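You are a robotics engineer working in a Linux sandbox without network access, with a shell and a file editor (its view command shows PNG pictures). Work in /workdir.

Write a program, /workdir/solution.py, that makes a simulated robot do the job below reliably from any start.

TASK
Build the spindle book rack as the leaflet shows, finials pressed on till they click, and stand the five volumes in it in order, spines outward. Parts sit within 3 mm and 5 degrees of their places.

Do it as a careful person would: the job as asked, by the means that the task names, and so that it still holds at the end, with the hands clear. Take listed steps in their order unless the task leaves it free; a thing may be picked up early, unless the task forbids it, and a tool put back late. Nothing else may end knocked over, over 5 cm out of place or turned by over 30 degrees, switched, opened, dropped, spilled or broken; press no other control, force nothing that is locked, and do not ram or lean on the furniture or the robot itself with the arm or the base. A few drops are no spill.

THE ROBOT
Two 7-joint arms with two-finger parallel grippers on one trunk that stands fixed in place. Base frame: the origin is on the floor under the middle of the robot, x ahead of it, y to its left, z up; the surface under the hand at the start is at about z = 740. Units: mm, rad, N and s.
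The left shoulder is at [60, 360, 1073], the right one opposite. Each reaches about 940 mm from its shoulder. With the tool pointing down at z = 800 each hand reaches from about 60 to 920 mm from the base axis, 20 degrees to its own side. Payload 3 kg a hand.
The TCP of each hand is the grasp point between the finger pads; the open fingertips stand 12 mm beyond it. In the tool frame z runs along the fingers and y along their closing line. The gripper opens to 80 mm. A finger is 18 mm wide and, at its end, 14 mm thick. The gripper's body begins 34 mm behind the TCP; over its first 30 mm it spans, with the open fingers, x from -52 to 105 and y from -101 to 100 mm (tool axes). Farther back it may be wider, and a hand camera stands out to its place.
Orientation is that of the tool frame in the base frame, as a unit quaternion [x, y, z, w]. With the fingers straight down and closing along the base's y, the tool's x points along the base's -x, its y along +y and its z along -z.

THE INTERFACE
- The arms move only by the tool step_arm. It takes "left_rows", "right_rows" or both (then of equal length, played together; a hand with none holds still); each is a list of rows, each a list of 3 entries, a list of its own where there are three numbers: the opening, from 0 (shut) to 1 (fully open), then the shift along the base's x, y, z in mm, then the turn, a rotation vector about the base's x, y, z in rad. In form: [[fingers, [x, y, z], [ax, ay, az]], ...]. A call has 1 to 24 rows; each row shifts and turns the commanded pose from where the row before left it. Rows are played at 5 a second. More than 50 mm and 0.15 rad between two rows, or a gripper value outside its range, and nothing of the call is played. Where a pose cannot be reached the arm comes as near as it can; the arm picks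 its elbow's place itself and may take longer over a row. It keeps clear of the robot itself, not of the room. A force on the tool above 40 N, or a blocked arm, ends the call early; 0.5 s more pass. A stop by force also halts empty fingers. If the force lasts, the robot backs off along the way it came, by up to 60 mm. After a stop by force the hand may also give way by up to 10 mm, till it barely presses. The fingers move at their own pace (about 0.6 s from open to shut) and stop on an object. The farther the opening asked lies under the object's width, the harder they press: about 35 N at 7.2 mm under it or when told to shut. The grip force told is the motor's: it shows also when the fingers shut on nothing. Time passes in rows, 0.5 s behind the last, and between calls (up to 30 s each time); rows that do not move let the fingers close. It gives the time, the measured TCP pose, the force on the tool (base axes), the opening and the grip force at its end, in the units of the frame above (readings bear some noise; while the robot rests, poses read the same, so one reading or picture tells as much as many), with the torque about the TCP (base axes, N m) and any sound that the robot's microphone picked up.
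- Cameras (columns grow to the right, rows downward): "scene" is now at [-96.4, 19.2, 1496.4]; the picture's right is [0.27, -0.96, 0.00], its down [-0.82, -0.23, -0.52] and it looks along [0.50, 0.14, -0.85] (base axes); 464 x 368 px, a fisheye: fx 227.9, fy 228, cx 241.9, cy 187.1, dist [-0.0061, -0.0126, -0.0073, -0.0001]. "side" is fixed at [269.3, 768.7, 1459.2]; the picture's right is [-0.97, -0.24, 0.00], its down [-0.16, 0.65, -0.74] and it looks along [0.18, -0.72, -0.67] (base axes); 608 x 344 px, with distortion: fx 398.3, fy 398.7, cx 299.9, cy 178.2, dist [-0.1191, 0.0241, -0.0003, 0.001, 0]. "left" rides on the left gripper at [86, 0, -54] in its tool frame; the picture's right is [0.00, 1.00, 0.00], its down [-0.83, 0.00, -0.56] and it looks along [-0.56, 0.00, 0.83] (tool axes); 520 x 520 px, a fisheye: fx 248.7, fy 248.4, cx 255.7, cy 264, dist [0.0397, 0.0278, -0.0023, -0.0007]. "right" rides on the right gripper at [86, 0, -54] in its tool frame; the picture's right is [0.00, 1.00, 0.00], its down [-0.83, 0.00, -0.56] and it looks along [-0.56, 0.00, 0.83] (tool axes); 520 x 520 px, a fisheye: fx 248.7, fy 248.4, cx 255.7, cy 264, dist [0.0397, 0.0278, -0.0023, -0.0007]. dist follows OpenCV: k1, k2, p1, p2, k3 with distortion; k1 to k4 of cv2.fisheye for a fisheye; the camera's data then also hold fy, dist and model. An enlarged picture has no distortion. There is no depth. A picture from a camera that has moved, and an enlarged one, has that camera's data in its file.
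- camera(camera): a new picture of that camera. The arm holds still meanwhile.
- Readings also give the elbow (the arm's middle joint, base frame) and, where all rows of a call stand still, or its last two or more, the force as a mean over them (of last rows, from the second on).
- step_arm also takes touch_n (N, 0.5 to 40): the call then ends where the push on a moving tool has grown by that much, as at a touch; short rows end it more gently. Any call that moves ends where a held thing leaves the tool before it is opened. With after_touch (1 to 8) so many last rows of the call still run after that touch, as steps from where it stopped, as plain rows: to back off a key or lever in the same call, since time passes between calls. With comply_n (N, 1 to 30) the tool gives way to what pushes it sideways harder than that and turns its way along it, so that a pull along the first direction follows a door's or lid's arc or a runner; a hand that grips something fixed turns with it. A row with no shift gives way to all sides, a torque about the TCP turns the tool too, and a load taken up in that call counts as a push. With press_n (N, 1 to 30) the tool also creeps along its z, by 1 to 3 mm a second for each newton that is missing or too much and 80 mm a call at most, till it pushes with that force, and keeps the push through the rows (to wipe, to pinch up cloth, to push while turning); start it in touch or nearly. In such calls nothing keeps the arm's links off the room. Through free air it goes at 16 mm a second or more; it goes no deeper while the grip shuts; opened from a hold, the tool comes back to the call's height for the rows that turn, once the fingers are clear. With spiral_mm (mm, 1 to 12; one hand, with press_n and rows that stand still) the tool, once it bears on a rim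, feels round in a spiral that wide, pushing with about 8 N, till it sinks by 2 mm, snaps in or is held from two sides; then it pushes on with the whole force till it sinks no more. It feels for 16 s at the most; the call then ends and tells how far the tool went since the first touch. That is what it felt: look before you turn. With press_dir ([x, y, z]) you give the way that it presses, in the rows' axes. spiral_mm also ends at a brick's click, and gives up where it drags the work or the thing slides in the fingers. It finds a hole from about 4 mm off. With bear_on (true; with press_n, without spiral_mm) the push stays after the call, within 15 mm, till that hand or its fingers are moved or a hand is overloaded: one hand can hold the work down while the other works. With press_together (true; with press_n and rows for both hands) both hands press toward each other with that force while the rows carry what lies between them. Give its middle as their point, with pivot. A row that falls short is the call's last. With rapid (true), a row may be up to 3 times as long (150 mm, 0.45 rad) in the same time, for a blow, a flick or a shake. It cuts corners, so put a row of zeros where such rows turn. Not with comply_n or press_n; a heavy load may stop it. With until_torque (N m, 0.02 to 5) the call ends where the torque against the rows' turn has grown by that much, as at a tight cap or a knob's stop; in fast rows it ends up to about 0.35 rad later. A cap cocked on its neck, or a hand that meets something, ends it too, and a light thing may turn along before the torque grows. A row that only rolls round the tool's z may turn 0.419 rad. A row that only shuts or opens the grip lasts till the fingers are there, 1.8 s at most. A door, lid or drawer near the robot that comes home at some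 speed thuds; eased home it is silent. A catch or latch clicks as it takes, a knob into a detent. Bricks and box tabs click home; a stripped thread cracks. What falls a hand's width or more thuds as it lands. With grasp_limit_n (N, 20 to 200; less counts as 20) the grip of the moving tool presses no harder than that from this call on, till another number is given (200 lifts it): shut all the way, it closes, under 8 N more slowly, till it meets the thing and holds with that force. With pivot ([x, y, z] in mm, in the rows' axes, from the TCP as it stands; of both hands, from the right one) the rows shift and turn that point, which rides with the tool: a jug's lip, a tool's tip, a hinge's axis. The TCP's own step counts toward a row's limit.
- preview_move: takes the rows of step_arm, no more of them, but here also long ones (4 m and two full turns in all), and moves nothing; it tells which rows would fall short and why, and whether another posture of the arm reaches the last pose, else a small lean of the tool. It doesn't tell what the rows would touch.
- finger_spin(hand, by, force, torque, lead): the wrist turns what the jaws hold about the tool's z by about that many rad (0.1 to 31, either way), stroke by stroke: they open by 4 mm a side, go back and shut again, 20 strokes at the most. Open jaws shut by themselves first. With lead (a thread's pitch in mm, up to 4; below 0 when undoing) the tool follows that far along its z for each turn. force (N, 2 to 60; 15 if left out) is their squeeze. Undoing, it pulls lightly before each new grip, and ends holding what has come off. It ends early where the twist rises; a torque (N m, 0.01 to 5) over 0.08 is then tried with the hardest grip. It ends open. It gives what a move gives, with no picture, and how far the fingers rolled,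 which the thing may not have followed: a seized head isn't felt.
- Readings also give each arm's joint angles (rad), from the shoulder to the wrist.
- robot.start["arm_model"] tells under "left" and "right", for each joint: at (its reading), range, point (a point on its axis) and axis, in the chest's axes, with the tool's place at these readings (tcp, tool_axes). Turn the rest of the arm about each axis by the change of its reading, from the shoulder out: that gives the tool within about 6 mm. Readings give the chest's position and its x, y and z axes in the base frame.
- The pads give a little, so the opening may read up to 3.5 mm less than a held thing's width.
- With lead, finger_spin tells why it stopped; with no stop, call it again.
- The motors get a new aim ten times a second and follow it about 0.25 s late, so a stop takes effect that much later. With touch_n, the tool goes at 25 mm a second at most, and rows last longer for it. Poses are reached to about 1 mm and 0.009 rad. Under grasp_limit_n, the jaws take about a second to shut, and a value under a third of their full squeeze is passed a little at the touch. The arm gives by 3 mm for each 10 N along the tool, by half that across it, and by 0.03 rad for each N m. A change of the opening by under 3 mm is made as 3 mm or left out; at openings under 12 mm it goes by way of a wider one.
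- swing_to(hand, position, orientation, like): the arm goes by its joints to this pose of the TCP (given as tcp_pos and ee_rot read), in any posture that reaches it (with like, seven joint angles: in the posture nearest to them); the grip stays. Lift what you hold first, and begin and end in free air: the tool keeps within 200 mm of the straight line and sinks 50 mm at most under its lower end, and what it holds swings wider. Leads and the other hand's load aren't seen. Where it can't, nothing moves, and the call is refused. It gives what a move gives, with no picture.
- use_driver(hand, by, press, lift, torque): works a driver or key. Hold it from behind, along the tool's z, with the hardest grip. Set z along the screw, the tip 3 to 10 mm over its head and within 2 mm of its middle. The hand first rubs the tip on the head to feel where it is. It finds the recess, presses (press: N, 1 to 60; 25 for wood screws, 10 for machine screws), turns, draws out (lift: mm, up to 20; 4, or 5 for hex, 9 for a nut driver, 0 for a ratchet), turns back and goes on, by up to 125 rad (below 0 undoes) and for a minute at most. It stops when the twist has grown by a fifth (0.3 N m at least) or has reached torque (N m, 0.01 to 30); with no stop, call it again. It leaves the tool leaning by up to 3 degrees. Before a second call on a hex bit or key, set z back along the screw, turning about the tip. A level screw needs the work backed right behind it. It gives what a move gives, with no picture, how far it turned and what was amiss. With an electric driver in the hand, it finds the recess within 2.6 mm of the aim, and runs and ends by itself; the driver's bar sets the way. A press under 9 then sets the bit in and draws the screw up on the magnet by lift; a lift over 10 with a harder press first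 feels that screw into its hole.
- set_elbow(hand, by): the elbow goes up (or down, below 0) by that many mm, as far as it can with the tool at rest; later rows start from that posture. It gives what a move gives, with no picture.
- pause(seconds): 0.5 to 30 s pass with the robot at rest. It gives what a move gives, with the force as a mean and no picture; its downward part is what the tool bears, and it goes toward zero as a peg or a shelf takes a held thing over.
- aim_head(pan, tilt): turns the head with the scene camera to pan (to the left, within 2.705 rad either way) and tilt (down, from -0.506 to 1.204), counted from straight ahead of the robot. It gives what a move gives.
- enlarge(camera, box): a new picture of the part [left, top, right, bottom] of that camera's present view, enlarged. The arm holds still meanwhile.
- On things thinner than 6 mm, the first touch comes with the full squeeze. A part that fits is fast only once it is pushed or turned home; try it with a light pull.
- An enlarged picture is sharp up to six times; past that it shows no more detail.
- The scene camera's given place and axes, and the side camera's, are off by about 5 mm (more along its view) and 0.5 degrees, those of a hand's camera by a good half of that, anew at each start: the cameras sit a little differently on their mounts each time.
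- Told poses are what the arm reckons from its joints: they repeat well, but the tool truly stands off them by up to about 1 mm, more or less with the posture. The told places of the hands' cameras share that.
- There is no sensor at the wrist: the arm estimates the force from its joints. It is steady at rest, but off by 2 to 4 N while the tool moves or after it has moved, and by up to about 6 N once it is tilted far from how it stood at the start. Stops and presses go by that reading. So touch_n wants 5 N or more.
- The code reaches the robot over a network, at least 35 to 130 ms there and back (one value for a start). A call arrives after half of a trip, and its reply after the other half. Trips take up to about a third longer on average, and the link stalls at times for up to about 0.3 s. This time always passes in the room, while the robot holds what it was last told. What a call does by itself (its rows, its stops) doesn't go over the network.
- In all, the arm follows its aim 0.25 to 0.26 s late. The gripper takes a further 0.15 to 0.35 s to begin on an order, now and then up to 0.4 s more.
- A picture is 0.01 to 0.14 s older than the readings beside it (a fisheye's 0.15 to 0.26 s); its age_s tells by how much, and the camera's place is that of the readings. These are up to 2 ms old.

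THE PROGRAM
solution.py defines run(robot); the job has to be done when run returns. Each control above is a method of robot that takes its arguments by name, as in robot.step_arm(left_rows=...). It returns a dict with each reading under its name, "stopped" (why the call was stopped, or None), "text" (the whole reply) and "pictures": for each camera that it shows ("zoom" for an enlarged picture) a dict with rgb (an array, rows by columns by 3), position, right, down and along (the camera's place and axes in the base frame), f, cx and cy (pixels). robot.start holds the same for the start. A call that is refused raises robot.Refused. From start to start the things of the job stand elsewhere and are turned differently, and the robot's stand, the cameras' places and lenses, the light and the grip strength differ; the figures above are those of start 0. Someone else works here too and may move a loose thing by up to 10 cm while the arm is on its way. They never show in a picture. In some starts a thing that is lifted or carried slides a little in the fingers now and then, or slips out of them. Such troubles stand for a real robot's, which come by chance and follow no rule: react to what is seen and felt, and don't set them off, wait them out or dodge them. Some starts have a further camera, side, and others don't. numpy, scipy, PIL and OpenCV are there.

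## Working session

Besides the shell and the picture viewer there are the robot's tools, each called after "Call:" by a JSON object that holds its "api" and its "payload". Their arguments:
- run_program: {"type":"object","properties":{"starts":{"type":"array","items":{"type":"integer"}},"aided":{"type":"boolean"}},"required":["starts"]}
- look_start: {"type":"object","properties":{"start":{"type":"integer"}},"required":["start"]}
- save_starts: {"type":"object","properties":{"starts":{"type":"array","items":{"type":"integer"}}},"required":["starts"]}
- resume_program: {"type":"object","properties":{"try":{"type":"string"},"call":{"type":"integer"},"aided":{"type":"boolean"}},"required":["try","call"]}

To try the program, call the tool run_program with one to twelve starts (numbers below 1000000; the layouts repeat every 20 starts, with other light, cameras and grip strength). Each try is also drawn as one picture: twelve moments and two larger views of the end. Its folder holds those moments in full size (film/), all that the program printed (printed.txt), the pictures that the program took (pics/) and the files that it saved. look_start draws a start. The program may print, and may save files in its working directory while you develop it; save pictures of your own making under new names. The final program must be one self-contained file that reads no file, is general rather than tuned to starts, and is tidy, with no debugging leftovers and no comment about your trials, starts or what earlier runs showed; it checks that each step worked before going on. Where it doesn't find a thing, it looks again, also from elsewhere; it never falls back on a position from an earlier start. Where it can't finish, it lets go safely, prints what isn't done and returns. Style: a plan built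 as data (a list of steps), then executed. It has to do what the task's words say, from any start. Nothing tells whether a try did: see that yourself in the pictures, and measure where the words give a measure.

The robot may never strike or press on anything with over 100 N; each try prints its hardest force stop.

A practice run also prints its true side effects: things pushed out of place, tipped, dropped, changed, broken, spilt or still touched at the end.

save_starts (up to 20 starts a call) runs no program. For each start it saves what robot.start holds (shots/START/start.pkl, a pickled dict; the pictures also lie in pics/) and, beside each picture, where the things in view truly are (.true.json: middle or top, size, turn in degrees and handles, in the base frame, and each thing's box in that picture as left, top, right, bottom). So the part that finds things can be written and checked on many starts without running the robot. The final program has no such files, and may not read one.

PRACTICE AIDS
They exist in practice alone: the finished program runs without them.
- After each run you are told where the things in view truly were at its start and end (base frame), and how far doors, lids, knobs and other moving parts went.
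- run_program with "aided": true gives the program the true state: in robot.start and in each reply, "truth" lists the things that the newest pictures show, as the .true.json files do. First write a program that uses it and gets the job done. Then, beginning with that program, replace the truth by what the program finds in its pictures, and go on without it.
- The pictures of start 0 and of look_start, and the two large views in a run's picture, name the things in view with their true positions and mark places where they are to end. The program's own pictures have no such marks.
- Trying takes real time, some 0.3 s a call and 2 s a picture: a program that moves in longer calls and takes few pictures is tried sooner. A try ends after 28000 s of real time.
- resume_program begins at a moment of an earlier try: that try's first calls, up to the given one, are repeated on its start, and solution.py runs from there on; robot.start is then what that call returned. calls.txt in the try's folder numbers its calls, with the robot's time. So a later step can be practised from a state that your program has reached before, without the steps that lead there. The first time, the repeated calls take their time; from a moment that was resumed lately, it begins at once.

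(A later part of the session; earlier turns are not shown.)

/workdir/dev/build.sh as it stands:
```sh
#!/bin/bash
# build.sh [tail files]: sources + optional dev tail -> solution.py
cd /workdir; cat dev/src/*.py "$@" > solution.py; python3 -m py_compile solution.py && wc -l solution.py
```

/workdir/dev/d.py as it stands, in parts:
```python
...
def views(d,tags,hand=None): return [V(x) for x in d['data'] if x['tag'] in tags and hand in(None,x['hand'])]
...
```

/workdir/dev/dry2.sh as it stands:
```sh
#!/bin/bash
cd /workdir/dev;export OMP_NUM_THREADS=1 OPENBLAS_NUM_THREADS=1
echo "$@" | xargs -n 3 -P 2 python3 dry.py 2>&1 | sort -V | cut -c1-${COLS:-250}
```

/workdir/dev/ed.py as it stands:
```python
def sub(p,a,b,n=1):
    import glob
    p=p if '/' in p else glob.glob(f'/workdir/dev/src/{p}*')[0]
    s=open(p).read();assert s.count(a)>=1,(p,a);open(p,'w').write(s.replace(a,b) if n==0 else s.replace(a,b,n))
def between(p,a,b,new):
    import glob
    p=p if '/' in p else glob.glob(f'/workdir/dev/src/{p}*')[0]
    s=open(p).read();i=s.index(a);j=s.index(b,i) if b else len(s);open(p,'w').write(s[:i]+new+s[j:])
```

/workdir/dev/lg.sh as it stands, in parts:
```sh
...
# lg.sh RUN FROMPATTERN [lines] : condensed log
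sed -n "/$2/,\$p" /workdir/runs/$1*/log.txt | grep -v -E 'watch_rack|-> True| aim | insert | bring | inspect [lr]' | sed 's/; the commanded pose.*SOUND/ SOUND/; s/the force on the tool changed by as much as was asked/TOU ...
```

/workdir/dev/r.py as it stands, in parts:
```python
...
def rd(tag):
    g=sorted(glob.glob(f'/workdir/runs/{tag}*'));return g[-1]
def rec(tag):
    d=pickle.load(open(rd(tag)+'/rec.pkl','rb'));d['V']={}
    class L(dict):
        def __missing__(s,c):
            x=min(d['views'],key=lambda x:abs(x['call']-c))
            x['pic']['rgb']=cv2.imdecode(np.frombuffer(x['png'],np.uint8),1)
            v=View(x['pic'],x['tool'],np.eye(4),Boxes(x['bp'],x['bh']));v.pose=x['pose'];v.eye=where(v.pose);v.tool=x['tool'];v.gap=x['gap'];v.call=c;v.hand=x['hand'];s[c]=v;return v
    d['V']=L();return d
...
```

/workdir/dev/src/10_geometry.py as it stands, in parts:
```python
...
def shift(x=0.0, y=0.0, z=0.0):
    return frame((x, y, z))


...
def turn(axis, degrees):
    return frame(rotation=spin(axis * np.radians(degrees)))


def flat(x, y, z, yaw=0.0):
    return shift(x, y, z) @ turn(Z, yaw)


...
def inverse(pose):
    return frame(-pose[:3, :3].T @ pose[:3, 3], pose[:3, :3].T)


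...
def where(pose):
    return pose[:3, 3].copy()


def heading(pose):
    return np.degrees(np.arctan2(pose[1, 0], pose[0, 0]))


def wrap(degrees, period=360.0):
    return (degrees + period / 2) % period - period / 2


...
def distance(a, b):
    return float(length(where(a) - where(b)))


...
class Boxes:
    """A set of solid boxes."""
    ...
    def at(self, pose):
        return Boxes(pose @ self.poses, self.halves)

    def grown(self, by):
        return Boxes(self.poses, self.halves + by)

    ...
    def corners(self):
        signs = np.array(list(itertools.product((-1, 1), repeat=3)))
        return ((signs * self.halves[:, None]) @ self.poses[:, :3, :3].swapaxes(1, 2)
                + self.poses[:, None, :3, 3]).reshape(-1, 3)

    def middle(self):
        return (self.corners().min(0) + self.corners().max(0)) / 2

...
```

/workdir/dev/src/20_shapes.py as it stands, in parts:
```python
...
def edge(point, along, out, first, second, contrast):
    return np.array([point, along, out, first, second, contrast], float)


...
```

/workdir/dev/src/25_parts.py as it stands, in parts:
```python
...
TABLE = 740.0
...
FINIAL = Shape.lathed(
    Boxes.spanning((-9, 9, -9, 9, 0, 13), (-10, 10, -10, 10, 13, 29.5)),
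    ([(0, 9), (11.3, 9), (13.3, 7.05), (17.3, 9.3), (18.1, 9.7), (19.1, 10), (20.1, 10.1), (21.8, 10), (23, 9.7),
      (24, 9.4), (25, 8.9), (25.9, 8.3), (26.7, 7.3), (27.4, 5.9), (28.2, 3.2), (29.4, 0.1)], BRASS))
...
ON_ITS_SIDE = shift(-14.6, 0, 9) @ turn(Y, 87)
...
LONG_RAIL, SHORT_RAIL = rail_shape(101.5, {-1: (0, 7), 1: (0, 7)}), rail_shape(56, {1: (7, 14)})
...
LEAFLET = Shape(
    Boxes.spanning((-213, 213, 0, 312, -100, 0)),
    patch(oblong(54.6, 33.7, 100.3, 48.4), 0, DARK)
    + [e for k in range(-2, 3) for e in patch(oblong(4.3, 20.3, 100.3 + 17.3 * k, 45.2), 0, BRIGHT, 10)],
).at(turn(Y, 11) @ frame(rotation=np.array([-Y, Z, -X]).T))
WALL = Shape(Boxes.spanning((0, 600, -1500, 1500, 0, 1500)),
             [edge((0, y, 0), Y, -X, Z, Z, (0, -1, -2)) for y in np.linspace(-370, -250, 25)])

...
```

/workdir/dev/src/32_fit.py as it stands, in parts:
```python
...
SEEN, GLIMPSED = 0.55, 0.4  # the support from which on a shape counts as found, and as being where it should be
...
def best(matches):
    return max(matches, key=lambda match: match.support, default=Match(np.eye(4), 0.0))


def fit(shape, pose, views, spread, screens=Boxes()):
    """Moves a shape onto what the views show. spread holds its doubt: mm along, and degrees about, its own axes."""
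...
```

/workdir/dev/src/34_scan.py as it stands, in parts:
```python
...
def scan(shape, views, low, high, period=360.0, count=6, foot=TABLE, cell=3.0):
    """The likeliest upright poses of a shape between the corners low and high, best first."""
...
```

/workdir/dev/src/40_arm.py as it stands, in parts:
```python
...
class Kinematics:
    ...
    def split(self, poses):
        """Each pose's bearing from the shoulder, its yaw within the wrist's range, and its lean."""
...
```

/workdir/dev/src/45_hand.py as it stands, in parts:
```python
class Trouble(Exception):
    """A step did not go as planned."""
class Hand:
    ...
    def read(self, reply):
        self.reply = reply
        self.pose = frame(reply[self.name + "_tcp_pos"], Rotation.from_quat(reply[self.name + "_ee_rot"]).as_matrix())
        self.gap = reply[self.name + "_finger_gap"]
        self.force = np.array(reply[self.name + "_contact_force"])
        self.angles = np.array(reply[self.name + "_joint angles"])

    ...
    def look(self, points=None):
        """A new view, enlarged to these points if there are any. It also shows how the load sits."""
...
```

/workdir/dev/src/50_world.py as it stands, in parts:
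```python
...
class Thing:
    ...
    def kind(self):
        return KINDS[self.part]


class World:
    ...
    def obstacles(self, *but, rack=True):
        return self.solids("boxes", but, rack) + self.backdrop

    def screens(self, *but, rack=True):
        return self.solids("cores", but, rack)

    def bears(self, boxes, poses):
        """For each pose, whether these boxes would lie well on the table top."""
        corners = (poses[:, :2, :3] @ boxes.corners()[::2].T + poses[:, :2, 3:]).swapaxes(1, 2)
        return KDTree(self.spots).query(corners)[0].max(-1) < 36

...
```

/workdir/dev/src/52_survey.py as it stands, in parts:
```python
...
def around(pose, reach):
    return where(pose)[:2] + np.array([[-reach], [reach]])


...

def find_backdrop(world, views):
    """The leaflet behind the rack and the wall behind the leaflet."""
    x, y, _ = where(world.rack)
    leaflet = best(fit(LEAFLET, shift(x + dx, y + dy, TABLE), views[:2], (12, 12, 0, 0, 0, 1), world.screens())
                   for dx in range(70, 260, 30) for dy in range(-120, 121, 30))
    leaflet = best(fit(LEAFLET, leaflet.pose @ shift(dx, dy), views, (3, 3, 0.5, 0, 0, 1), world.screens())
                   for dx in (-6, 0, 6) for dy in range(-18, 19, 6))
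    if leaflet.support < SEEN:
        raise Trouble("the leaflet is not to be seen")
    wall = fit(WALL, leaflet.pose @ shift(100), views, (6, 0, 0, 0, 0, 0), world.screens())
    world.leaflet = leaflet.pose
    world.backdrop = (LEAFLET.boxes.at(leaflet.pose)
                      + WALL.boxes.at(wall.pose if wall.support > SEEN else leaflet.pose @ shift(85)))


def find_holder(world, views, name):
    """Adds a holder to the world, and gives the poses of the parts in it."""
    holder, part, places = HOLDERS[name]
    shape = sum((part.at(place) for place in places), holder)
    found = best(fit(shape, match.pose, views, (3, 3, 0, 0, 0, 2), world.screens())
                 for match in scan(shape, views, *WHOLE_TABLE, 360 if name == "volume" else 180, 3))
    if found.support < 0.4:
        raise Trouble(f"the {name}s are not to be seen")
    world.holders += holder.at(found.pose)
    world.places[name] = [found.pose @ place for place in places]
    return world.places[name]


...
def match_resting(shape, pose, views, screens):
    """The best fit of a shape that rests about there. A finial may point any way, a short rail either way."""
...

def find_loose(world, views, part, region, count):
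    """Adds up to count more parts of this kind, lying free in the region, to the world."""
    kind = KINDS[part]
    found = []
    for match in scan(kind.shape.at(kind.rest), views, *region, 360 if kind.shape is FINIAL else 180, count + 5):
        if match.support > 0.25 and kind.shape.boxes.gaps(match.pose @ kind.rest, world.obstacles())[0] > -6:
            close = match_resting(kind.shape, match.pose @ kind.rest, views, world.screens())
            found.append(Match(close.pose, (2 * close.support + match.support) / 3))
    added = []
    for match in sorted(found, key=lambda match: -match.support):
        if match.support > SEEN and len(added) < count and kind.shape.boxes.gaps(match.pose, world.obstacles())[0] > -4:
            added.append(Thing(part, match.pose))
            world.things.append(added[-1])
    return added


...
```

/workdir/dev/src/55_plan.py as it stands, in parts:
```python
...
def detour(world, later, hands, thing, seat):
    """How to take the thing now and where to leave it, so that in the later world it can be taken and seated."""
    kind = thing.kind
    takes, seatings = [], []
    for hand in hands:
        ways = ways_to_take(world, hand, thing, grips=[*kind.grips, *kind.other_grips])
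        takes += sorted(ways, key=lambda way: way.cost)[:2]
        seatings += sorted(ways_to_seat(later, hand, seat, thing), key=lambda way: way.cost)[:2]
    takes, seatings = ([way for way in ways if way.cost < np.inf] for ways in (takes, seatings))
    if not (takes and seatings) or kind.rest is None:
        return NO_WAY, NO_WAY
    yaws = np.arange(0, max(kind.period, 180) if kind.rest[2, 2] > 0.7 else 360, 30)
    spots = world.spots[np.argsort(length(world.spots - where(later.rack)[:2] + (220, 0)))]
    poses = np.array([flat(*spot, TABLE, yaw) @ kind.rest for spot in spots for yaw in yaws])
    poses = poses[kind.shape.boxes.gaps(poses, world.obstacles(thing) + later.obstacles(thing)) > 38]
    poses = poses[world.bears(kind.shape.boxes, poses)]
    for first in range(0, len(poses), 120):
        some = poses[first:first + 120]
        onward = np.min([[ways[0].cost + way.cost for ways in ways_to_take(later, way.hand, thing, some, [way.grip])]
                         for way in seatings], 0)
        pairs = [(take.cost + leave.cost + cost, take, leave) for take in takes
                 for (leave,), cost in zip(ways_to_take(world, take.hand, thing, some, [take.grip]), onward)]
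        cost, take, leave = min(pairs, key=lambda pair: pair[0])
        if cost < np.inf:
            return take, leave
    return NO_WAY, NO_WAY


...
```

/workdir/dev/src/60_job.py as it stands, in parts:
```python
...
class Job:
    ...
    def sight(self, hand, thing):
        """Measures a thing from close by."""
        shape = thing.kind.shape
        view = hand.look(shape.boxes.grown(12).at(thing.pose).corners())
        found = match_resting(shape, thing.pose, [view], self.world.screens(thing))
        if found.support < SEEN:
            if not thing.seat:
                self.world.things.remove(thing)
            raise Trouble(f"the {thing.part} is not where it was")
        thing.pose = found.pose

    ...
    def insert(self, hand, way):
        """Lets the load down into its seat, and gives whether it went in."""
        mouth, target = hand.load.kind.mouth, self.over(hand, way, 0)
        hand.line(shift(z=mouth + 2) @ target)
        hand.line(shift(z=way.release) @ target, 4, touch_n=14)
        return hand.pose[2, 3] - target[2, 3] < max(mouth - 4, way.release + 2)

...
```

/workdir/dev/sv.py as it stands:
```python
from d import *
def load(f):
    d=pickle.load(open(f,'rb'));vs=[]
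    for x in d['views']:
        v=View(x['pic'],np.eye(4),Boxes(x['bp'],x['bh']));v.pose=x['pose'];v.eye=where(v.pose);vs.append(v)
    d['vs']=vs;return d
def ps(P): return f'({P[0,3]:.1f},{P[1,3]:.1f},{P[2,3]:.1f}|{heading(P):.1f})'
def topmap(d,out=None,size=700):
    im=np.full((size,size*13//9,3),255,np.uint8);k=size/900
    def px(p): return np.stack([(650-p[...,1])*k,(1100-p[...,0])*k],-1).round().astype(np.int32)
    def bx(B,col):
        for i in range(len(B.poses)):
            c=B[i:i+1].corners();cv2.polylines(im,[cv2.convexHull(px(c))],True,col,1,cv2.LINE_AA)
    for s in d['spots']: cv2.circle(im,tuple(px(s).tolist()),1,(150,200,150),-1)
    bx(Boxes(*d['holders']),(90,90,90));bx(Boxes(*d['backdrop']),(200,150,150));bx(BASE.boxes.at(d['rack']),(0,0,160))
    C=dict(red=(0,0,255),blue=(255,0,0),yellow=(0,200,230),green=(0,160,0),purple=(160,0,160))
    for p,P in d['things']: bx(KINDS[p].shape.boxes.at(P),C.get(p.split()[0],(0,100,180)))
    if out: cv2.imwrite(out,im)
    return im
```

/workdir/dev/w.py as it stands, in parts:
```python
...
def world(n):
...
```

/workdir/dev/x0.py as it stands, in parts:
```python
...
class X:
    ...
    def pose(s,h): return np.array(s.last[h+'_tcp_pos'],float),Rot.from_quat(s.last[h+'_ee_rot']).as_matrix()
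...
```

View /workdir/tmp/o.png

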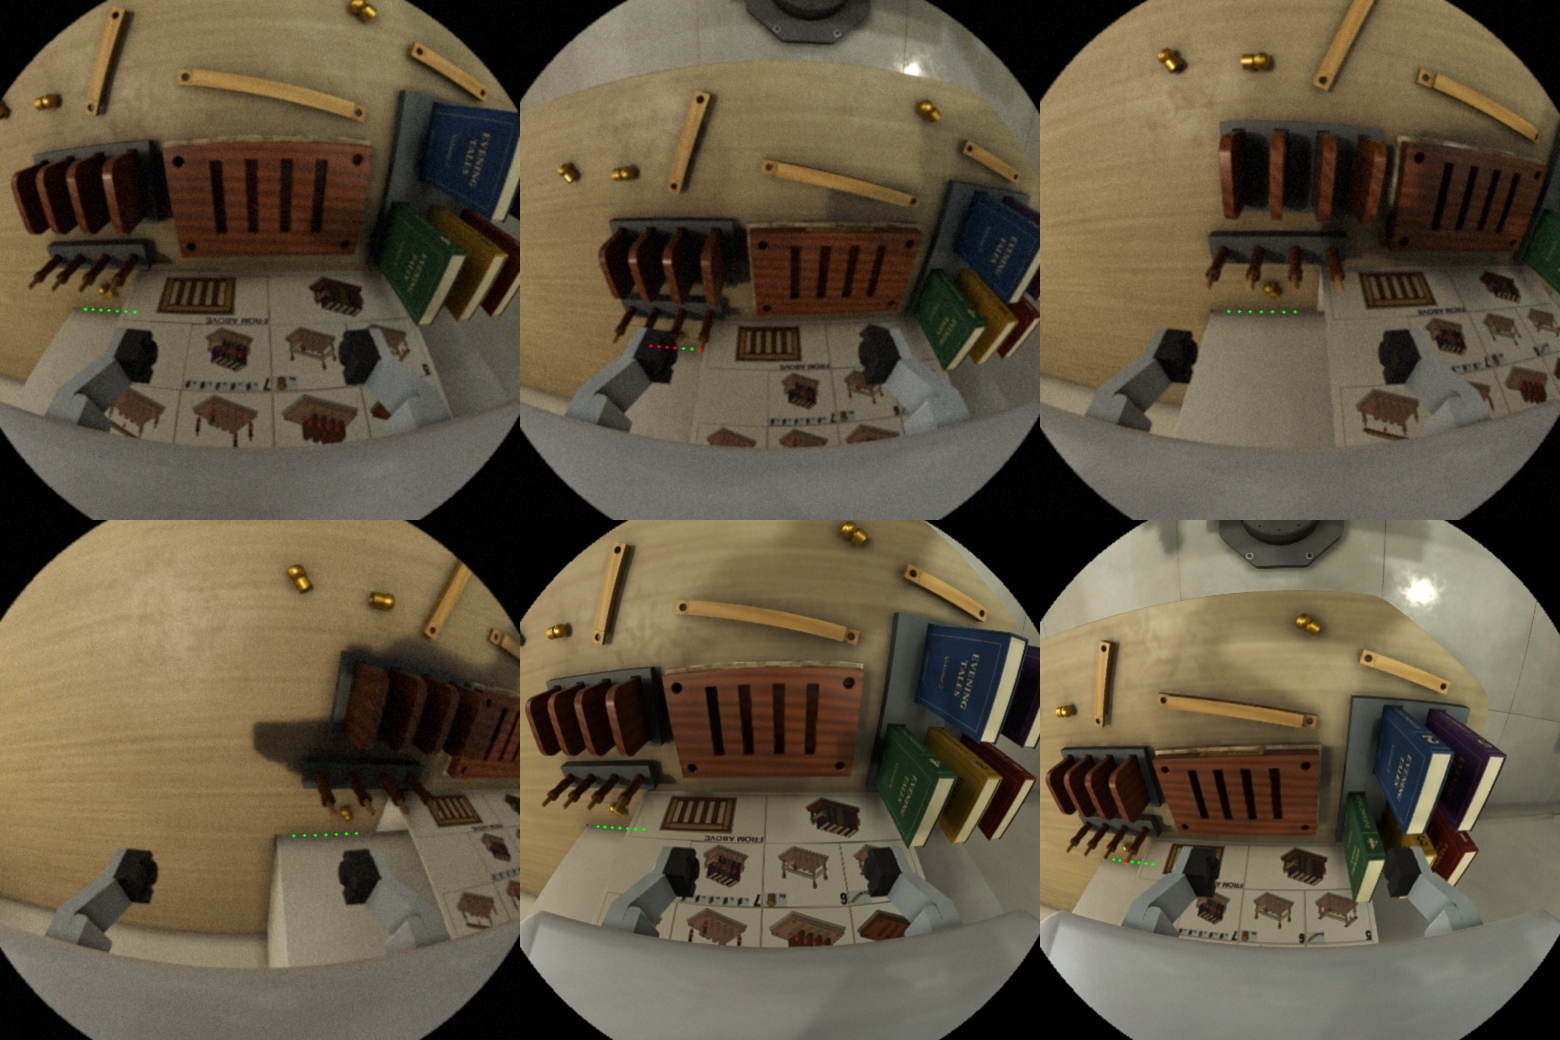

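```bash
cd /workdir/dev; python3 - <<'E'
from ed import *
between('52','def find_backdrop','def find_holder','''def find_backdrop(world, views):
    """The leaflet behind the rack and the wall behind the leaflet."""
    x, y, _ = where(world.rack)
    leaflet = best(fit(LEAFLET, shift(x + dx, y + dy, TABLE), views[:2], (12, 12, 0, 0, 0, 1), world.screens())
                   for dx in range(70, 260, 30) for dy in range(-120, 121, 30))
    leaflet = fit(LEAFLET, leaflet.pose, views, (4, 4, 0.5, 0, 0, 1), world.screens())
    if leaflet.support < SEEN:
        raise Trouble("the leaflet is not to be seen")
    wall = fit(WALL, leaflet.pose, views, (1.5, 0, 0, 0, 0, 0), world.screens())
    world.leaflet, world.backdrop = leaflet.pose, LEAFLET.boxes.at(leaflet.pose) + WALL.boxes.at(wall.pose)


''')
sub('25','''             [edge((0, y, 0), Y, -X, Z, Z, (0, -1, -2)) for y in np.linspace(-370, -250, 25)])''','''             [edge((0, y, 0), Y, -X, Z, Z, (0, -1, -2)) for y in np.linspace(-370, -250, 25)]).at(shift(97.5))''')
E
grep -n -A12 "finial" ../runs/041_start136/log.txt | grep -E "grasp|resting|!!|install" | head -40 | cut -c1-170; head -20 d.py; head -30 w.py
```

```text
336:#546 install back left finial
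337: #546 grasp finial(488.6,81.1,749.0|-119.1) Way[left c6.4 [479.0, 64.0, 756.0] yaw-119 lean[-0.0, 54.0] rel0.0]
339-  resting @557 s0.75 d[-0.0, -0.5, -0.0] r[0.6, 0.0, -0.0]
362:#586 install back right finial
363: #586 grasp finial(562.1,-310.5,749.0|-100.0) Way[right c10.8 [559.0, -330.0, 756.0] yaw-100 lean[0.0, 42.0] rel0.0]
365-  resting @596 s0.49 d[-0.2, -2.5, -3.0] r[-17.5, 0.0, 0.9]
366:  !! the finial is not where it was
367: !! the finial is not where it was
375:#652 install back right finial
379:  #652 grasp finial(559.6,-414.6,749.0|-152.7) Way[right c1.3 [542.0, -424.0, 754.0] yaw27 lean[-0.0, -0.0] rel0.0]
381-   resting @662 s0.69 d[0.0, -2.0, 0.5] r[-6.0, 0.0, 0.3]
385-   resting @674 s0.70 d[-0.0, 2.6, -0.8] r[-0.3, 0.0, 0.0]
386: #674 grasp finial(509.9,2.1,749.0|-119.7) Way[left c5.9 [500.0, -15.0, 756.0] yaw-120 lean[0.0, 48.0] rel0.0]
387-  resting @684 s0.75 d[-0.1, 0.3, -1.1] r[0.1, 0.0, -0.0]
411:#714 install front left finial
412: #714 grasp finial(560.8,-312.0,749.0|-86.8) Way[right c5.2 [562.0, -332.0, 756.0] yaw-87 lean[-0.0, 48.0] rel0.0]
414-  resting @725 s0.42 d[-0.2, 3.8, -4.6] r[20.7, 0.0, -1.1]
415:  !! the finial is not where it was
416: !! the finial is not where it was
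420:#773 install front left finial
421: #773 grasp finial(560.7,-312.4,749.0|-86.7) Way[right c5.2 [562.0, -332.0, 756.0] yaw-87 lean[-0.0, 48.0] rel0.0]
422-  resting @783 s0.43 d[1.2, 0.9, 22.3] r[176.0, -0.0, -9.2]
423:  !! the finial is not where it was
424: !! the finial is not where it was
429:#834 install front left finial
430: #834 grasp finial(562.1,-312.2,749.0|-99.3) Way[right c5.0 [559.0, -332.0, 756.0] yaw-99 lean[-0.0, 54.0] rel0.0]
432-  resting @845 s0.38 d[-0.3, 3.0, -4.8] r[24.3, 0.0, -1.3]
433:  !! the finial is not where it was
434: !! the finial is not where it was
438:#893 install front left finial
439: #893 grasp finial(560.6,-312.1,749.0|-86.2) Way[right c5.2 [562.0, -332.0, 756.0] yaw-86 lean[-0.0, 48.0] rel0.0]
441-  resting @904 s0.44 d[-0.2, 3.1, -4.1] r[12.7, 0.0, -0.7]
442:  !! the finial is not where it was
443: !! the finial is not where it was
448:#955 install front left finial
449: #955 grasp finial(562.0,-336.8,749.0|95.2) Way[right c5.2 [560.0, -317.0, 756.0] yaw95 lean[-0.0, 48.0] rel0.0]
451-  resting @966 s0.78 d[0.1, -0.1, 2.6] r[6.1, 0.0, -0.3]
455-  !! the right hand was stopped on its way
456- !! the right hand was stopped on its way
import pickle,glob,sys,cv2,numpy as np
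exec(''.join(open(f).read() for f in sorted(glob.glob('/workdir/dev/src/*.py'))))
np.set_printoptions(precision=2,suppress=True,linewidth=170)
def datasets():
    for f in sorted(glob.glob('/workdir/runs/01[01]_*/data.pkl')):
        d=pickle.load(open(f,'rb'));d['n']=int(f.split('start')[1].split('/')[0]);yield d
def T(d,n): return [t for t in d['truth'] if t['name']==n]
def tp(t): return flat(*t['centre'][:2],t['foot_top_z'][0],t['yaw'])
def V(x,corr=np.eye(4)): return View(x['pic'],corr,(PALM.grown(-1)[:1]+fingers(x['gap']).grown(.7)).at(x['pose']))
def views(d,tags,hand=None): return [V(x) for x in d['data'] if x['tag'] in tags and hand in(None,x['hand'])]
def mont(ims,out,cols):
    h=max(i.shape[0] for i in ims);w=max(i.shape[1] for i in ims)
    ims=[np.pad(i,((0,h-i.shape[0]),(0,w-i.shape[1]),(0,0))) for i in ims]
    while len(ims)%cols: ims.append(ims[0]*0)
    cv2.imwrite(out,np.vstack([np.hstack(ims[i:i+cols]) for i in range(0,len(ims),cols)]))
def draw(v,shape,pose,gain=1.5,scale=1,screens=Boxes(),im=None,col=None):
    if im is None:
        im=np.clip(v.lens['rgb'][:,:,::-1]*float(gain),0,255).astype(np.uint8)
        im=cv2.resize(im,None,fx=scale,fy=scale,interpolation=cv2.INTER_CUBIC)
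    e=moved(shape.outline(apply(inverse(pose),v.eye)),pose)
# offline worlds built from truth
from d import *
WS=pickle.load(open('/workdir/tmp/worlds.pkl','rb'))
class Rob: pass
def world(n):
    w=WS[n];r=Rob();r.start=w['start'];hands=[Hand(r,'right'),Hand(r,'left')];W=World();d=w
    W.rack=tp(T(d,'rack base')[0])
    for t in w['truth']:
        if t['name'] in KINDS:W.things.append(Thing(t['name'],tp(t)@turn(Z,90 if t['name']=='short rail' else 0)))
    W.things.append(Thing('purple volume',W.loose('blue volume')[0].pose@shift(-66)))
    def ground(ts,yaw):
        c=np.mean([where(t.pose) for t in ts],0);return flat(c[0],c[1],740,heading(ts[0].pose)+yaw)
    G=W.loose('yellow volume')[0].pose@shift(0,-68,-6)
    W.holders=HOLDERS['divider'][0].at(ground(W.loose('divider'),0))+HOLDERS['spindle'][0].at(ground(W.loose('spindle'),90))+HOLDERS['volume'][0].at(G)
    sx=np.mean([t.pose[0,3] for t in W.loose('spindle')]);Tx=50*round((sx-590)/50)
    ly=np.mean([t.pose[1,3] for t in W.loose('spindle')])+250
    W.leaflet=flat(631+Tx,ly,740);W.backdrop=LEAFLET.boxes.at(W.leaflet)+WALL.boxes.at(W.leaflet@shift(100))
    k=0
    for P in w['fin']:
        if FINIAL.boxes.gaps(P@ON_ITS_SIDE,W.obstacles())[0]>0: W.things.append(Thing('finial',P@ON_ITS_SIDE))
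    W.spots=np.array([(x,y) for x in np.arange(300+Tx,700+Tx,30) for y in np.arange(-650,ly+200,30)])
    return W,hands
```

```bash
cd /workdir/dev; cat > ../tmp/m1.py <<'E'
import sys,re,time;sys.path.insert(0,'/workdir/dev')
from r import *
def cases(tag):
    d=rec(tag);L=open(rd(tag)+'/log.txt').read().split('\n');out=[]
    for i,l in enumerate(L):
        m=re.search(r'grasp finial\(([-\d.]+),([-\d.]+),([-\d.]+)\|([-\d.]+)\)',l)
        if m:
            for l2 in L[i+1:i+5]:
                m2=re.search(r'resting @(\d+) s([\d.]+)',l2)
                if m2:
                    x,y,z,h=map(float,m.groups());P=flat(x,y,740,h)@shift(14.6)@ON_ITS_SIDE
                    if abs(wrap(heading(P)-h))>5: P=flat(x,y,740,h+180)@shift(14.6)@ON_ITS_SIDE
                    out.append((d['V'][int(m2[1])],P,float(m2[2])));break
    return out
def twice(shape,P,views,sc):
    a=match_resting(shape,P,views,sc);return best([a,match_resting(shape,a.pose,views,sc)])
def scanned(shape,P,views,sc,cell=1.5,n=2):
    c=shift(*shape.boxes.at(P).middle())
    ms=scan(shape.at(ON_ITS_SIDE),views,*around(c,14),360,n,cell=cell)
    return best(match_resting(shape,p,views,sc) for p in [P]+[m.pose@ON_ITS_SIDE for m in ms])
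if __name__=='__main__':
  for v,P,s in cases(sys.argv[1]):
    o=[]
    for f in (match_resting,twice,scanned):
        t=time.time();m=f(FINIAL,P,[v],Boxes());o.append(f'{ps(m.pose)} s{m.support:.2f} {time.time()-t:.1f}s')
    print(v.call,s,*o)
E
python3 ../tmp/m1.py 041_start136
```

```text
557 0.75 (488.2,81.3,749.0|-119.3) s0.71 0.1s (488.2,81.3,749.0|-119.4) s0.71 0.3s (488.2,81.3,749.0|-119.3) s0.71 0.4s
596 0.49 (563.1,-307.1,749.0|-94.8) s0.51 0.2s (561.8,-333.4,749.0|89.2) s0.68 0.3s (561.7,-333.4,749.0|89.0) s0.70 0.5s
662 0.69 (558.2,-413.1,749.0|-147.0) s0.66 0.2s (558.2,-413.1,749.0|-147.0) s0.66 0.4s (558.2,-413.1,749.0|-147.0) s0.66 0.5s
684 0.75 (510.7,2.8,749.0|-119.4) s0.71 0.2s (510.7,2.8,749.0|-119.4) s0.71 0.3s (510.7,2.8,749.0|-119.4) s0.71 0.5s
725 0.42 (563.1,-306.8,749.0|-106.2) s0.42 0.2s (561.7,-333.9,749.0|89.1) s0.71 0.3s (561.6,-333.8,749.0|88.8) s0.74 0.5s
783 0.43 (564.9,-308.0,749.0|-114.6) s0.37 0.2s (561.8,-333.8,749.0|89.0) s0.70 0.3s (561.7,-333.7,749.0|88.7) s0.72 0.5s
845 0.38 (560.9,-336.8,749.0|81.9) s0.34 0.2s (561.9,-333.7,749.0|88.7) s0.72 0.3s (561.9,-333.7,749.0|89.1) s0.70 0.5s
904 0.44 (565.1,-307.1,749.0|-110.7) s0.38 0.2s (561.6,-333.8,749.0|89.1) s0.71 0.3s (561.5,-333.8,749.0|89.0) s0.72 0.6s
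966 0.78 (561.8,-334.2,749.0|88.9) s0.79 0.2s (561.8,-334.2,749.0|88.9) s0.79 0.3s (561.8,-334.2,749.0|88.9) s0.79 0.5s
```

```bash
cd /workdir/dev; cat > ../tmp/m2.py <<'E'
import sys;sys.path.insert(0,'/workdir/tmp')
from m1 import *
def thrice(shape,P,views,sc):
    a=twice(shape,P,views,sc);return best([a,match_resting(shape,a.pose,views,sc)])
rng=np.random.default_rng(0);R={}
for tag in sys.argv[1:]:
  for v,P,s in cases(tag):
    if s<.6:continue
    ref=twice(FINIAL,P,[v],Boxes())
    for off in (4,7,10):
        c=shift(*FINIAL.boxes.at(ref.pose).middle());a=rng.uniform(0,6.28)
        Q=shift(off*np.cos(a),off*np.sin(a))@c@turn(Z,rng.choice([0,180])+rng.normal(0,10))@inverse(c)@ref.pose
        for f in (match_resting,twice,thrice,scanned):
            m=f(FINIAL,Q,[v],Boxes());ok=distance(m.pose,ref.pose)<2.5
            R.setdefault((f.__name__,off),[]).append((ok,not ok and m.support>SEEN))
for k in sorted(R):print(k,np.sum(R[k],0),len(R[k]))
E
export OMP_NUM_THREADS=1; python3 ../tmp/m2.py 041_start136 041_start124 041_start129 041_start135 040_start113 040_start114 040_start117 039_start105 039_start107 039_start108
```

```text
('match_resting', 4) [61  0] 61
('match_resting', 7) [56  1] 61
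('match_resting', 10) [0 0] 61
('scanned', 4) [61  0] 61
('scanned', 7) [61  0] 61
('scanned', 10) [59  1] 61
('thrice', 4) [61  0] 61
('thrice', 7) [58  0] 61
('thrice', 10) [35  0] 61
('twice', 4) [61  0] 61
('twice', 7) [58  0] 61
('twice', 10) [26  1] 61
```

```bash
cd /workdir/dev; python3 - <<'E'
from ed import *
sub('52','''def find_loose(''','''def match_finial(pose, views, screens):
    """The best fit of a finial that lies within a finger's width of there."""
    region = around(shift(*FINIAL.boxes.at(pose).middle()), 14)
    poses = [match.pose @ ON_ITS_SIDE for match in scan(FINIAL.at(ON_ITS_SIDE), views, *region, count=2, cell=1.5)]
    return best(match_resting(FINIAL, start, views, screens) for start in [pose, *poses])


def find_loose(''')
sub('60','''        shape = thing.kind.shape
        view = hand.look(shape.boxes.grown(12).at(thing.pose).corners())
        found = match_resting(shape, thing.pose, [view], self.world.screens(thing))
''','''        shape, screens = thing.kind.shape, self.world.screens(thing)
        views = [hand.look(shape.boxes.grown(12).at(thing.pose).corners())]
        rolls = shape is FINIAL and thing.pose[2, 2] < 0.7
        found = match_finial(thing.pose, views, screens) if rolls else match_resting(shape, thing.pose, views, screens)
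''')
E
./build.sh; python3 r.py 041_start132 map0 map1 map10; grep -E "^#|draw_rack|relocate|detour|!!|roomy" -A1 ../runs/041_start132/log.txt | grep -v -E "install|grasp|^--" | head -30 | cut -c1-200
```

```text
1983 solution.py
#0 survey
   #3 lift_elbow left (159.6,720.1,1020.4|-105.0) q [-0.8, -0.5, -0.5] -> [-0.9, -0.5, -0.4] plan [-1.3, -0.5, -0.0] 0.2
#80 make_room
 #80 roomy_pose
  -> (653.2,65.4,740.0|-81.3)  
 #80 detour long rail(533.7,68.9,740.0|90.0) back rail
  -> (NOWAY,NOWAY)  
 #80 detour long rail(533.7,68.9,740.0|90.0) back rail
  -> (NOWAY,NOWAY)  
 #333 detour long rail(533.7,68.9,740.0|90.0) back rail
  -> (NOWAY,NOWAY)  
 !! the long rail cannot be got at
#333 recover
 #333 detour long rail(533.7,68.9,740.0|90.0) back rail
  -> (NOWAY,NOWAY)  
 !! the long rail cannot be got at
#333 recover
 #333 detour long rail(533.7,68.9,740.0|90.0) back rail
  -> (NOWAY,NOWAY)  
 !! the long rail cannot be got at
#333 recover
 #333 detour long rail(533.7,68.9,740.0|90.0) back rail
  -> (NOWAY,NOWAY)  
 !! the long rail cannot be got at
#333 recover
 #333 detour long rail(533.7,68.9,740.0|90.0) back rail
  -> (NOWAY,NOWAY)  
 !! the long rail cannot be got at
Traceback (most recent call last):
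```

View /workdir/tmp/o.png

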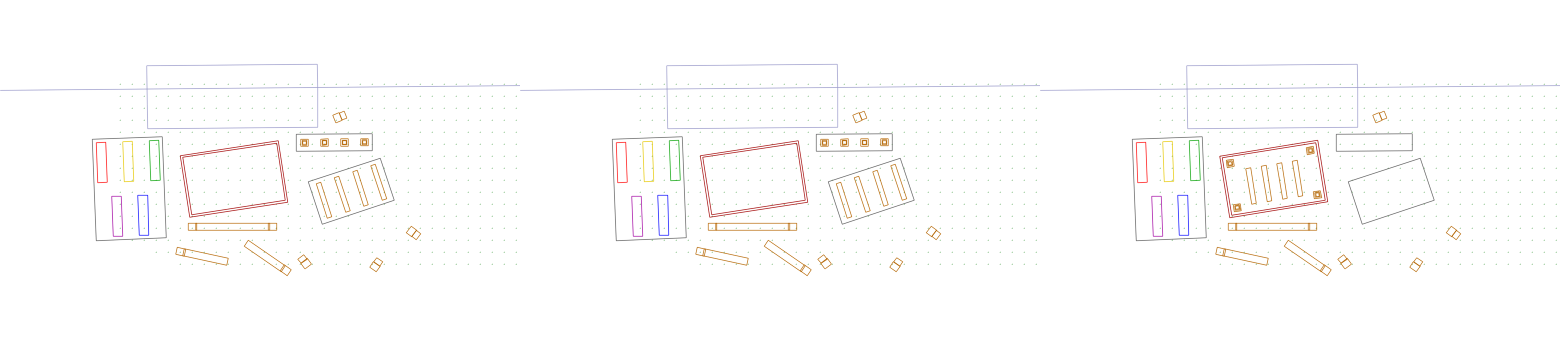

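```bash
cd /workdir/dev; python3 - <<'E'
from ed import *
sub('55','''    poses = poses[kind.shape.boxes.gaps(poses, world.obstacles(thing) + later.obstacles(thing)) > 38]
    poses = poses[world.bears(kind.shape.boxes, poses)]
''','''    poses = poses[world.bears(kind.shape.boxes, poses)]
    gaps = kind.shape.boxes.gaps(poses, world.obstacles(thing) + later.obstacles(thing))
    poses = np.concatenate([poses[gaps > 38], poses[(gaps > 12) & (gaps <= 38)]])
''')
sub('55','''    yaws = np.arange(0, max(kind.period, 180) if kind.rest[2, 2] > 0.7 else 360, 30)
''','''    yaws = np.arange(0, max(kind.period, 180) if kind.rest[2, 2] > 0.7 else 360, 15 if kind.shape is LONG_RAIL else 30)
''')
E
./build.sh; time ./dry2.sh 041_start132 041_start136 040_start112 040_start116
```

```text
1984 solution.py
040_start112 ok 25s drawn 0 ~long  ~finia
040_start116 ok 34s drawn 21 ~long  ~short ~finia ~finia
041_start132 ok 28s drawn 0 ~long  ~finia
041_start136 ok 33s drawn 21 ~long  ~short ~finia ~finia
real	1m25.980s
user	1m56.294s
sys	0m1.016s
```

```bash
cd /workdir/dev; grep -n -B3 -A2 "did not come along\|stopped on its way" ../runs/040_start118/log.txt | cut -c1-220 | head -60; grep -h "STOP" ../runs/0{39,40,41}*/log.txt | sed 's/.*STOP//' | sed 's/[0-9.-]\+/N/g' | sort | uniq -c | sort -rn | cut -c1-250
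```

```text
492-  resting @839 s0.91 d[-0.6, 0.8, -0.6] r[0.0, 0.0, 0.0]
493-  -> None gap23.8 
494-   #843 step_arm {} STOP stopped in row 5 (left hand): the held thing left the tool; the commanded pose is now the measured one SOUND None 
495: !! the blue volume did not come along
496-#843 recover
497- #844 look_round
--
505-  resting @906 s0.93 d[-0.4, 1.3, -0.5] r[0.0, 0.0, 0.3]
506-  -> None gap23.8 
507-   #910 step_arm {} STOP stopped in row 5 (left hand): the held thing left the tool; the commanded pose is now the measured one SOUND None 
508: !! the blue volume did not come along
509-#910 recover
510- #911 look_round
--
574-  resting @1049 s0.86 d[-0.7, 0.3, -0.7] r[0.0, 0.0, 0.0]
575-  -> None gap23.8 
576-   #1053 step_arm {} STOP stopped in row 5 (left hand): the held thing left the tool; the commanded pose is now the measured one SOUND None 
577: !! the green volume did not come along
578-#1053 recover
579- #1054 look_round
--
586-  resting @1115 s0.87 d[-1.0, 1.2, -0.6] r[0.0, 0.0, -0.5]
587-  -> None gap23.8 
588-   #1119 step_arm {} STOP stopped in row 5 (left hand): the held thing left the tool; the commanded pose is now the measured one SOUND None 
589: !! the green volume did not come along
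590-#1119 recover
591- #1120 look_round
     61  None SOUND snap heard: snap
     45  stopped in row N (right hand): the force on the tool changed by as much as was asked; the commanded pose now lies on the row's line, as far along as the tool got SOUND None 
     41  stopped in row N (left hand): the force on the tool changed by as much as was asked; the commanded pose now lies on the row's line, as far along as the tool got SOUND None 
     11  None SOUND None 
      4  stopped in row N (left hand): the held thing left the tool; the commanded pose is now the measured one SOUND None 
      3  stopped in row N (right hand): the held thing left the tool; the commanded pose is now the measured one SOUND None 
      2  stopped in row N (right hand): the held thing left the tool; the commanded pose is now the measured one SOUND thud heard: thud
      1  stopped in row N (right hand): the force on the tool passed its limit at N N (the readings are from after the stop); the commanded pose is now the measured one SOUND None 
      1  stopped in row N (right hand): the force on the tool changed by as much as was asked; the commanded pose now lies on the row's line, as far along as the tool got SOUND snap heard: snap
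```

```bash
cd /workdir/dev; sed -n '/install volume 5/,$p' ../runs/041_start129/log.txt | head -50 | sed 's/; the commanded pose.*SOUND/ SOUND/; s/the force on the tool changed by as much as was asked/TOUCH/' | cut -c1-170
```

```text
#789 install volume 5
 #789 grasp purple volume(476.9,397.9,746.0|-90.2) Way[left c4.8 [477.0, 398.0, 886.0] yaw-0 lean[0.0, 0.0] rel0.0]
  resting @795 s0.91 d[-0.4, 0.2, 0.0] r[0.0, 0.0, 0.0]
  -> None gap23.8 
 #799 bring left volume 5
  #802 watch_rack left
   load @804 s0.82 d[-0.3, 0.3, -0.2] r[-0.1, 0.2, -0.1]
   re_rack @804 s0.61 d[0.1, 0.2, -0.4] r[0.0, 0.0, 0.1] T[-1.1, -0.1, 0.3] y0 t0
   -> True  
  -> Way[left c3.0 [551.0, 203.0, 915.0] yaw-179 lean[-0.0, -0.0] rel1]  
 #804 aim left volume 5 Way[left c3.0 [551.0, 203.0, 915.0] yaw-179 lean[-0.0, -0.0] rel1]
  load @809 s0.86 d[0.6, 1.3, -0.0] r[0.3, -0.3, 0.1]
  re_rack @809 s0.44 d[-2.4, -0.2, -0.5] r[0.0, 0.0, -0.0] T[-1.3, 2.3, 0.9] y0 t0
  load @812 s0.86 d[0.3, 0.0, 0.0] r[0.0, -0.2, -0.0]
  re_rack @812 s0.44 d[-0.1, -0.1, -0.2] r[0.0, 0.0, -0.3] T[-1.1, 2.3, 1.1] y0 t0
  load @815 s0.86 d[0.4, -0.0, -0.0] r[-0.0, -0.2, -0.0]
  re_rack @815 s0.44 d[-0.3, 0.3, -0.2] r[0.0, 0.0, 0.1] T[-0.9, 2.6, 1.3] y0 t0
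 #815 shelve left Way[left c3.0 [551.0, 203.0, 915.0] yaw-179 lean[-0.0, -0.0] rel1]
   #817 step_arm {'touch_n': 10} STOP stopped in row 3 (left hand): TOUCH SOUND None 
  -> False F[-0.8, 1.3, -0.9] gap23.8 
 #818 bring left volume 5
   #819 lift_elbow left (551.0,200.3,994.2|0.6) q [0.8, 0.0, -0.5] -> [0.8, 0.0, -0.5] plan [0.3, 0.0, 0.0] 0.1
  #821 watch_rack left
   load @823 s0.82 d[-0.7, -0.6, -0.0] r[-0.1, 0.3, -0.1]
   re_rack @823 s0.61 d[1.9, 0.0, -0.2] r[0.0, 0.0, 0.3] T[-0.9, 0.8, 1.5] y0 t0
   -> True  
  -> Way[left c3.0 [551.0, 200.0, 914.0] yaw-179 lean[-0.0, 0.0] rel1]  
 #823 aim left volume 5 Way[left c3.0 [551.0, 200.0, 914.0] yaw-179 lean[-0.0, 0.0] rel1]
  load @828 s0.86 d[0.3, 1.1, 0.0] r[0.3, -0.2, 0.1]
  re_rack @828 s0.45 d[-0.5, -0.0, 0.4] r[0.0, 0.0, 1.1] T[-2.4, 1.3, 1.1] y-1 t0
  load @831 s0.86 d[0.5, 0.0, -0.0] r[0.0, -0.2, -0.0]
  re_rack @831 s0.45 d[0.0, 0.1, 0.2] r[0.0, 0.0, 0.0] T[-2.4, 1.3, 0.9] y-1 t0
 #831 shelve left Way[left c3.0 [551.0, 200.0, 914.0] yaw-179 lean[-0.0, 0.0] rel1]
   #833 step_arm {'touch_n': 10} STOP stopped in row 3 (left hand): TOUCH SOUND None 
  -> False F[-1.9, 0.9, -2.0] gap23.8 
 #834 bring left volume 5
  #836 watch_rack left
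   load @838 s0.81 d[-0.8, -1.1, -0.0] r[-0.3, 0.4, -0.1]
   re_rack @838 s0.60 d[0.6, 1.4, -0.1] r[0.0, 0.0, -1.0] T[-1.0, 0.8, 1.0] y-0 t0
   -> True  
  -> Way[left c3.0 [551.0, 201.0, 915.0] yaw-178 lean[0.0, 0.0] rel1]  
 #838 aim left volume 5 Way[left c3.0 [551.0, 201.0, 915.0] yaw-178 lean[0.0, 0.0] rel1]
  load @843 s0.86 d[0.3, 1.1, 0.1] r[0.3, -0.2, 0.1]
  re_rack @843 s0.46 d[-0.5, -0.1, 0.1] r[0.0, 0.0, 1.0] T[-2.5, 1.3, 0.8] y-1 t0
  load @846 s0.90 d[-0.3, -3.0, 1.1] r[-0.7, 0.1, -0.2]
  re_rack @846 s0.45 d[0.3, 0.3, -0.0] r[0.0, 0.0, 0.1] T[-2.2, 1.1, 0.9] y-1 t0
  load @849 s0.88 d[-0.2, 0.1, -0.0] r[0.1, 0.1, -0.0]
  re_rack @849 s0.44 d[-0.3, -0.1, 0.0] r[0.0, 0.0, -0.1] T[-2.1, 1.3, 0.9] y-1 t0
 #849 shelve left Way[left c3.0 [551.0, 201.0, 915.0] yaw-178 lean[0.0, 0.0] rel1]
   #851 step_arm {'touch_n': 10} STOP stopped in row 3 (left hand): TOUCH SOUND None 
```

```bash
cd /workdir/dev; python3 - <<'E'
import glob,re
for d in sorted(glob.glob('/workdir/runs/0[34][0-9]_start1*')):
    out=[];part=''
    for l in open(d+'/log.txt'):
        m=re.search(r'grasp ([a-z ]+)\(',l)
        if m:part=m[1]
        m=re.search(r'load @(\d+) s([\d.]+) d\[(.*?)\] r\[(.*?)\]',l)
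        if m:
            v=[float(x) for x in m[3].split(',')];r=[float(x) for x in m[4].split(',')]
            if sum(x*x for x in v)**.5>3.5 or max(map(abs,r))>6: out.append(f'{part}@{m[1]} {v}{r}')
        if 'held thing left' in l: out.append(f'OUT {part} {l.split()[0]} {re.search(r"row \d+",l)[0]}')
    if out:print(d[-12:],*out,sep='\n   ')
E
```

```text
037_start100
   OUT divider #205 row 16
037_start101
   finial@621 [-2.3, 1.2, -2.3][1.6, 6.7, -0.2]
   finial@624 [2.4, 0.3, 1.5][-2.8, -6.7, -0.0]
037_start102
   divider@132 [-0.2, 3.3, 1.3][1.1, 0.0, 0.1]
   long rail@396 [0.9, 0.9, -8.5][-0.1, -4.7, 0.4]Traceback (most recent call last):
  File "<stdin>", line 4, in <module>
FileNotFoundError: [Errno 2] No such file or directory: '/workdir/runs/038_start101/log.txt'
```

```bash
cd /workdir/dev; cat > slips.py <<'E'
import glob,re,sys
for f in sorted(sum((glob.glob(f'/workdir/runs/{a}*/log.txt') for a in sys.argv[1:]),[])):
    out=[];part=''
    for l in open(f):
        m=re.search(r'grasp ([a-z ]+)\(',l)
        if m:part=m[1]
        m=re.search(r'load @(\d+) s([\d.]+) d\[(.*?)\] r\[(.*?)\]',l)
        if m:
            v=[float(x) for x in m[3].split(',')];r=[float(x) for x in m[4].split(',')]
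            if sum(x*x for x in v)**.5>3.8 or max(map(abs,r))>7: out.append(f'{part}@{m[1]} {v}{r}')
        if 'held thing left' in l: out.append(f'OUT {part} {l.split()[0]} {re.search(r"row \d+",l)[0]}')
    if out:print(f[-20:-8],*out,sep='\n   ')
E
python3 slips.py 039 040 041
```

```text
039_start108
   OUT long rail #385 row 4
039_start111
   divider@254 [-0.2, 1.7, 4.1][0.8, -0.0, 0.0]
   divider@264 [0.0, -6.5, -3.5][-2.7, 0.0, -0.1]
040_start112
   spindle@314 [0.6, -0.4, -14.8][0.2, -0.2, 0.0]
   OUT long rail #344 row 7
   OUT long rail #405 row 6
040_start116
   OUT finial #572 row 16
040_start118
   OUT blue volume #843 row 5
   OUT blue volume #910 row 5
   OUT green volume #1053 row 5
   OUT green volume #1119 row 5
041_start124
   divider@164 [0.1, 3.5, 1.7][1.5, -0.0, 0.2]
   purple volume@897 [0.8, -1.5, -3.9][-0.7, -0.2, 0.1]
041_start136
   spindle@332 [-0.3, -1.2, -20.3][0.4, 0.2, 0.0]
   OUT finial #972 row 4
```

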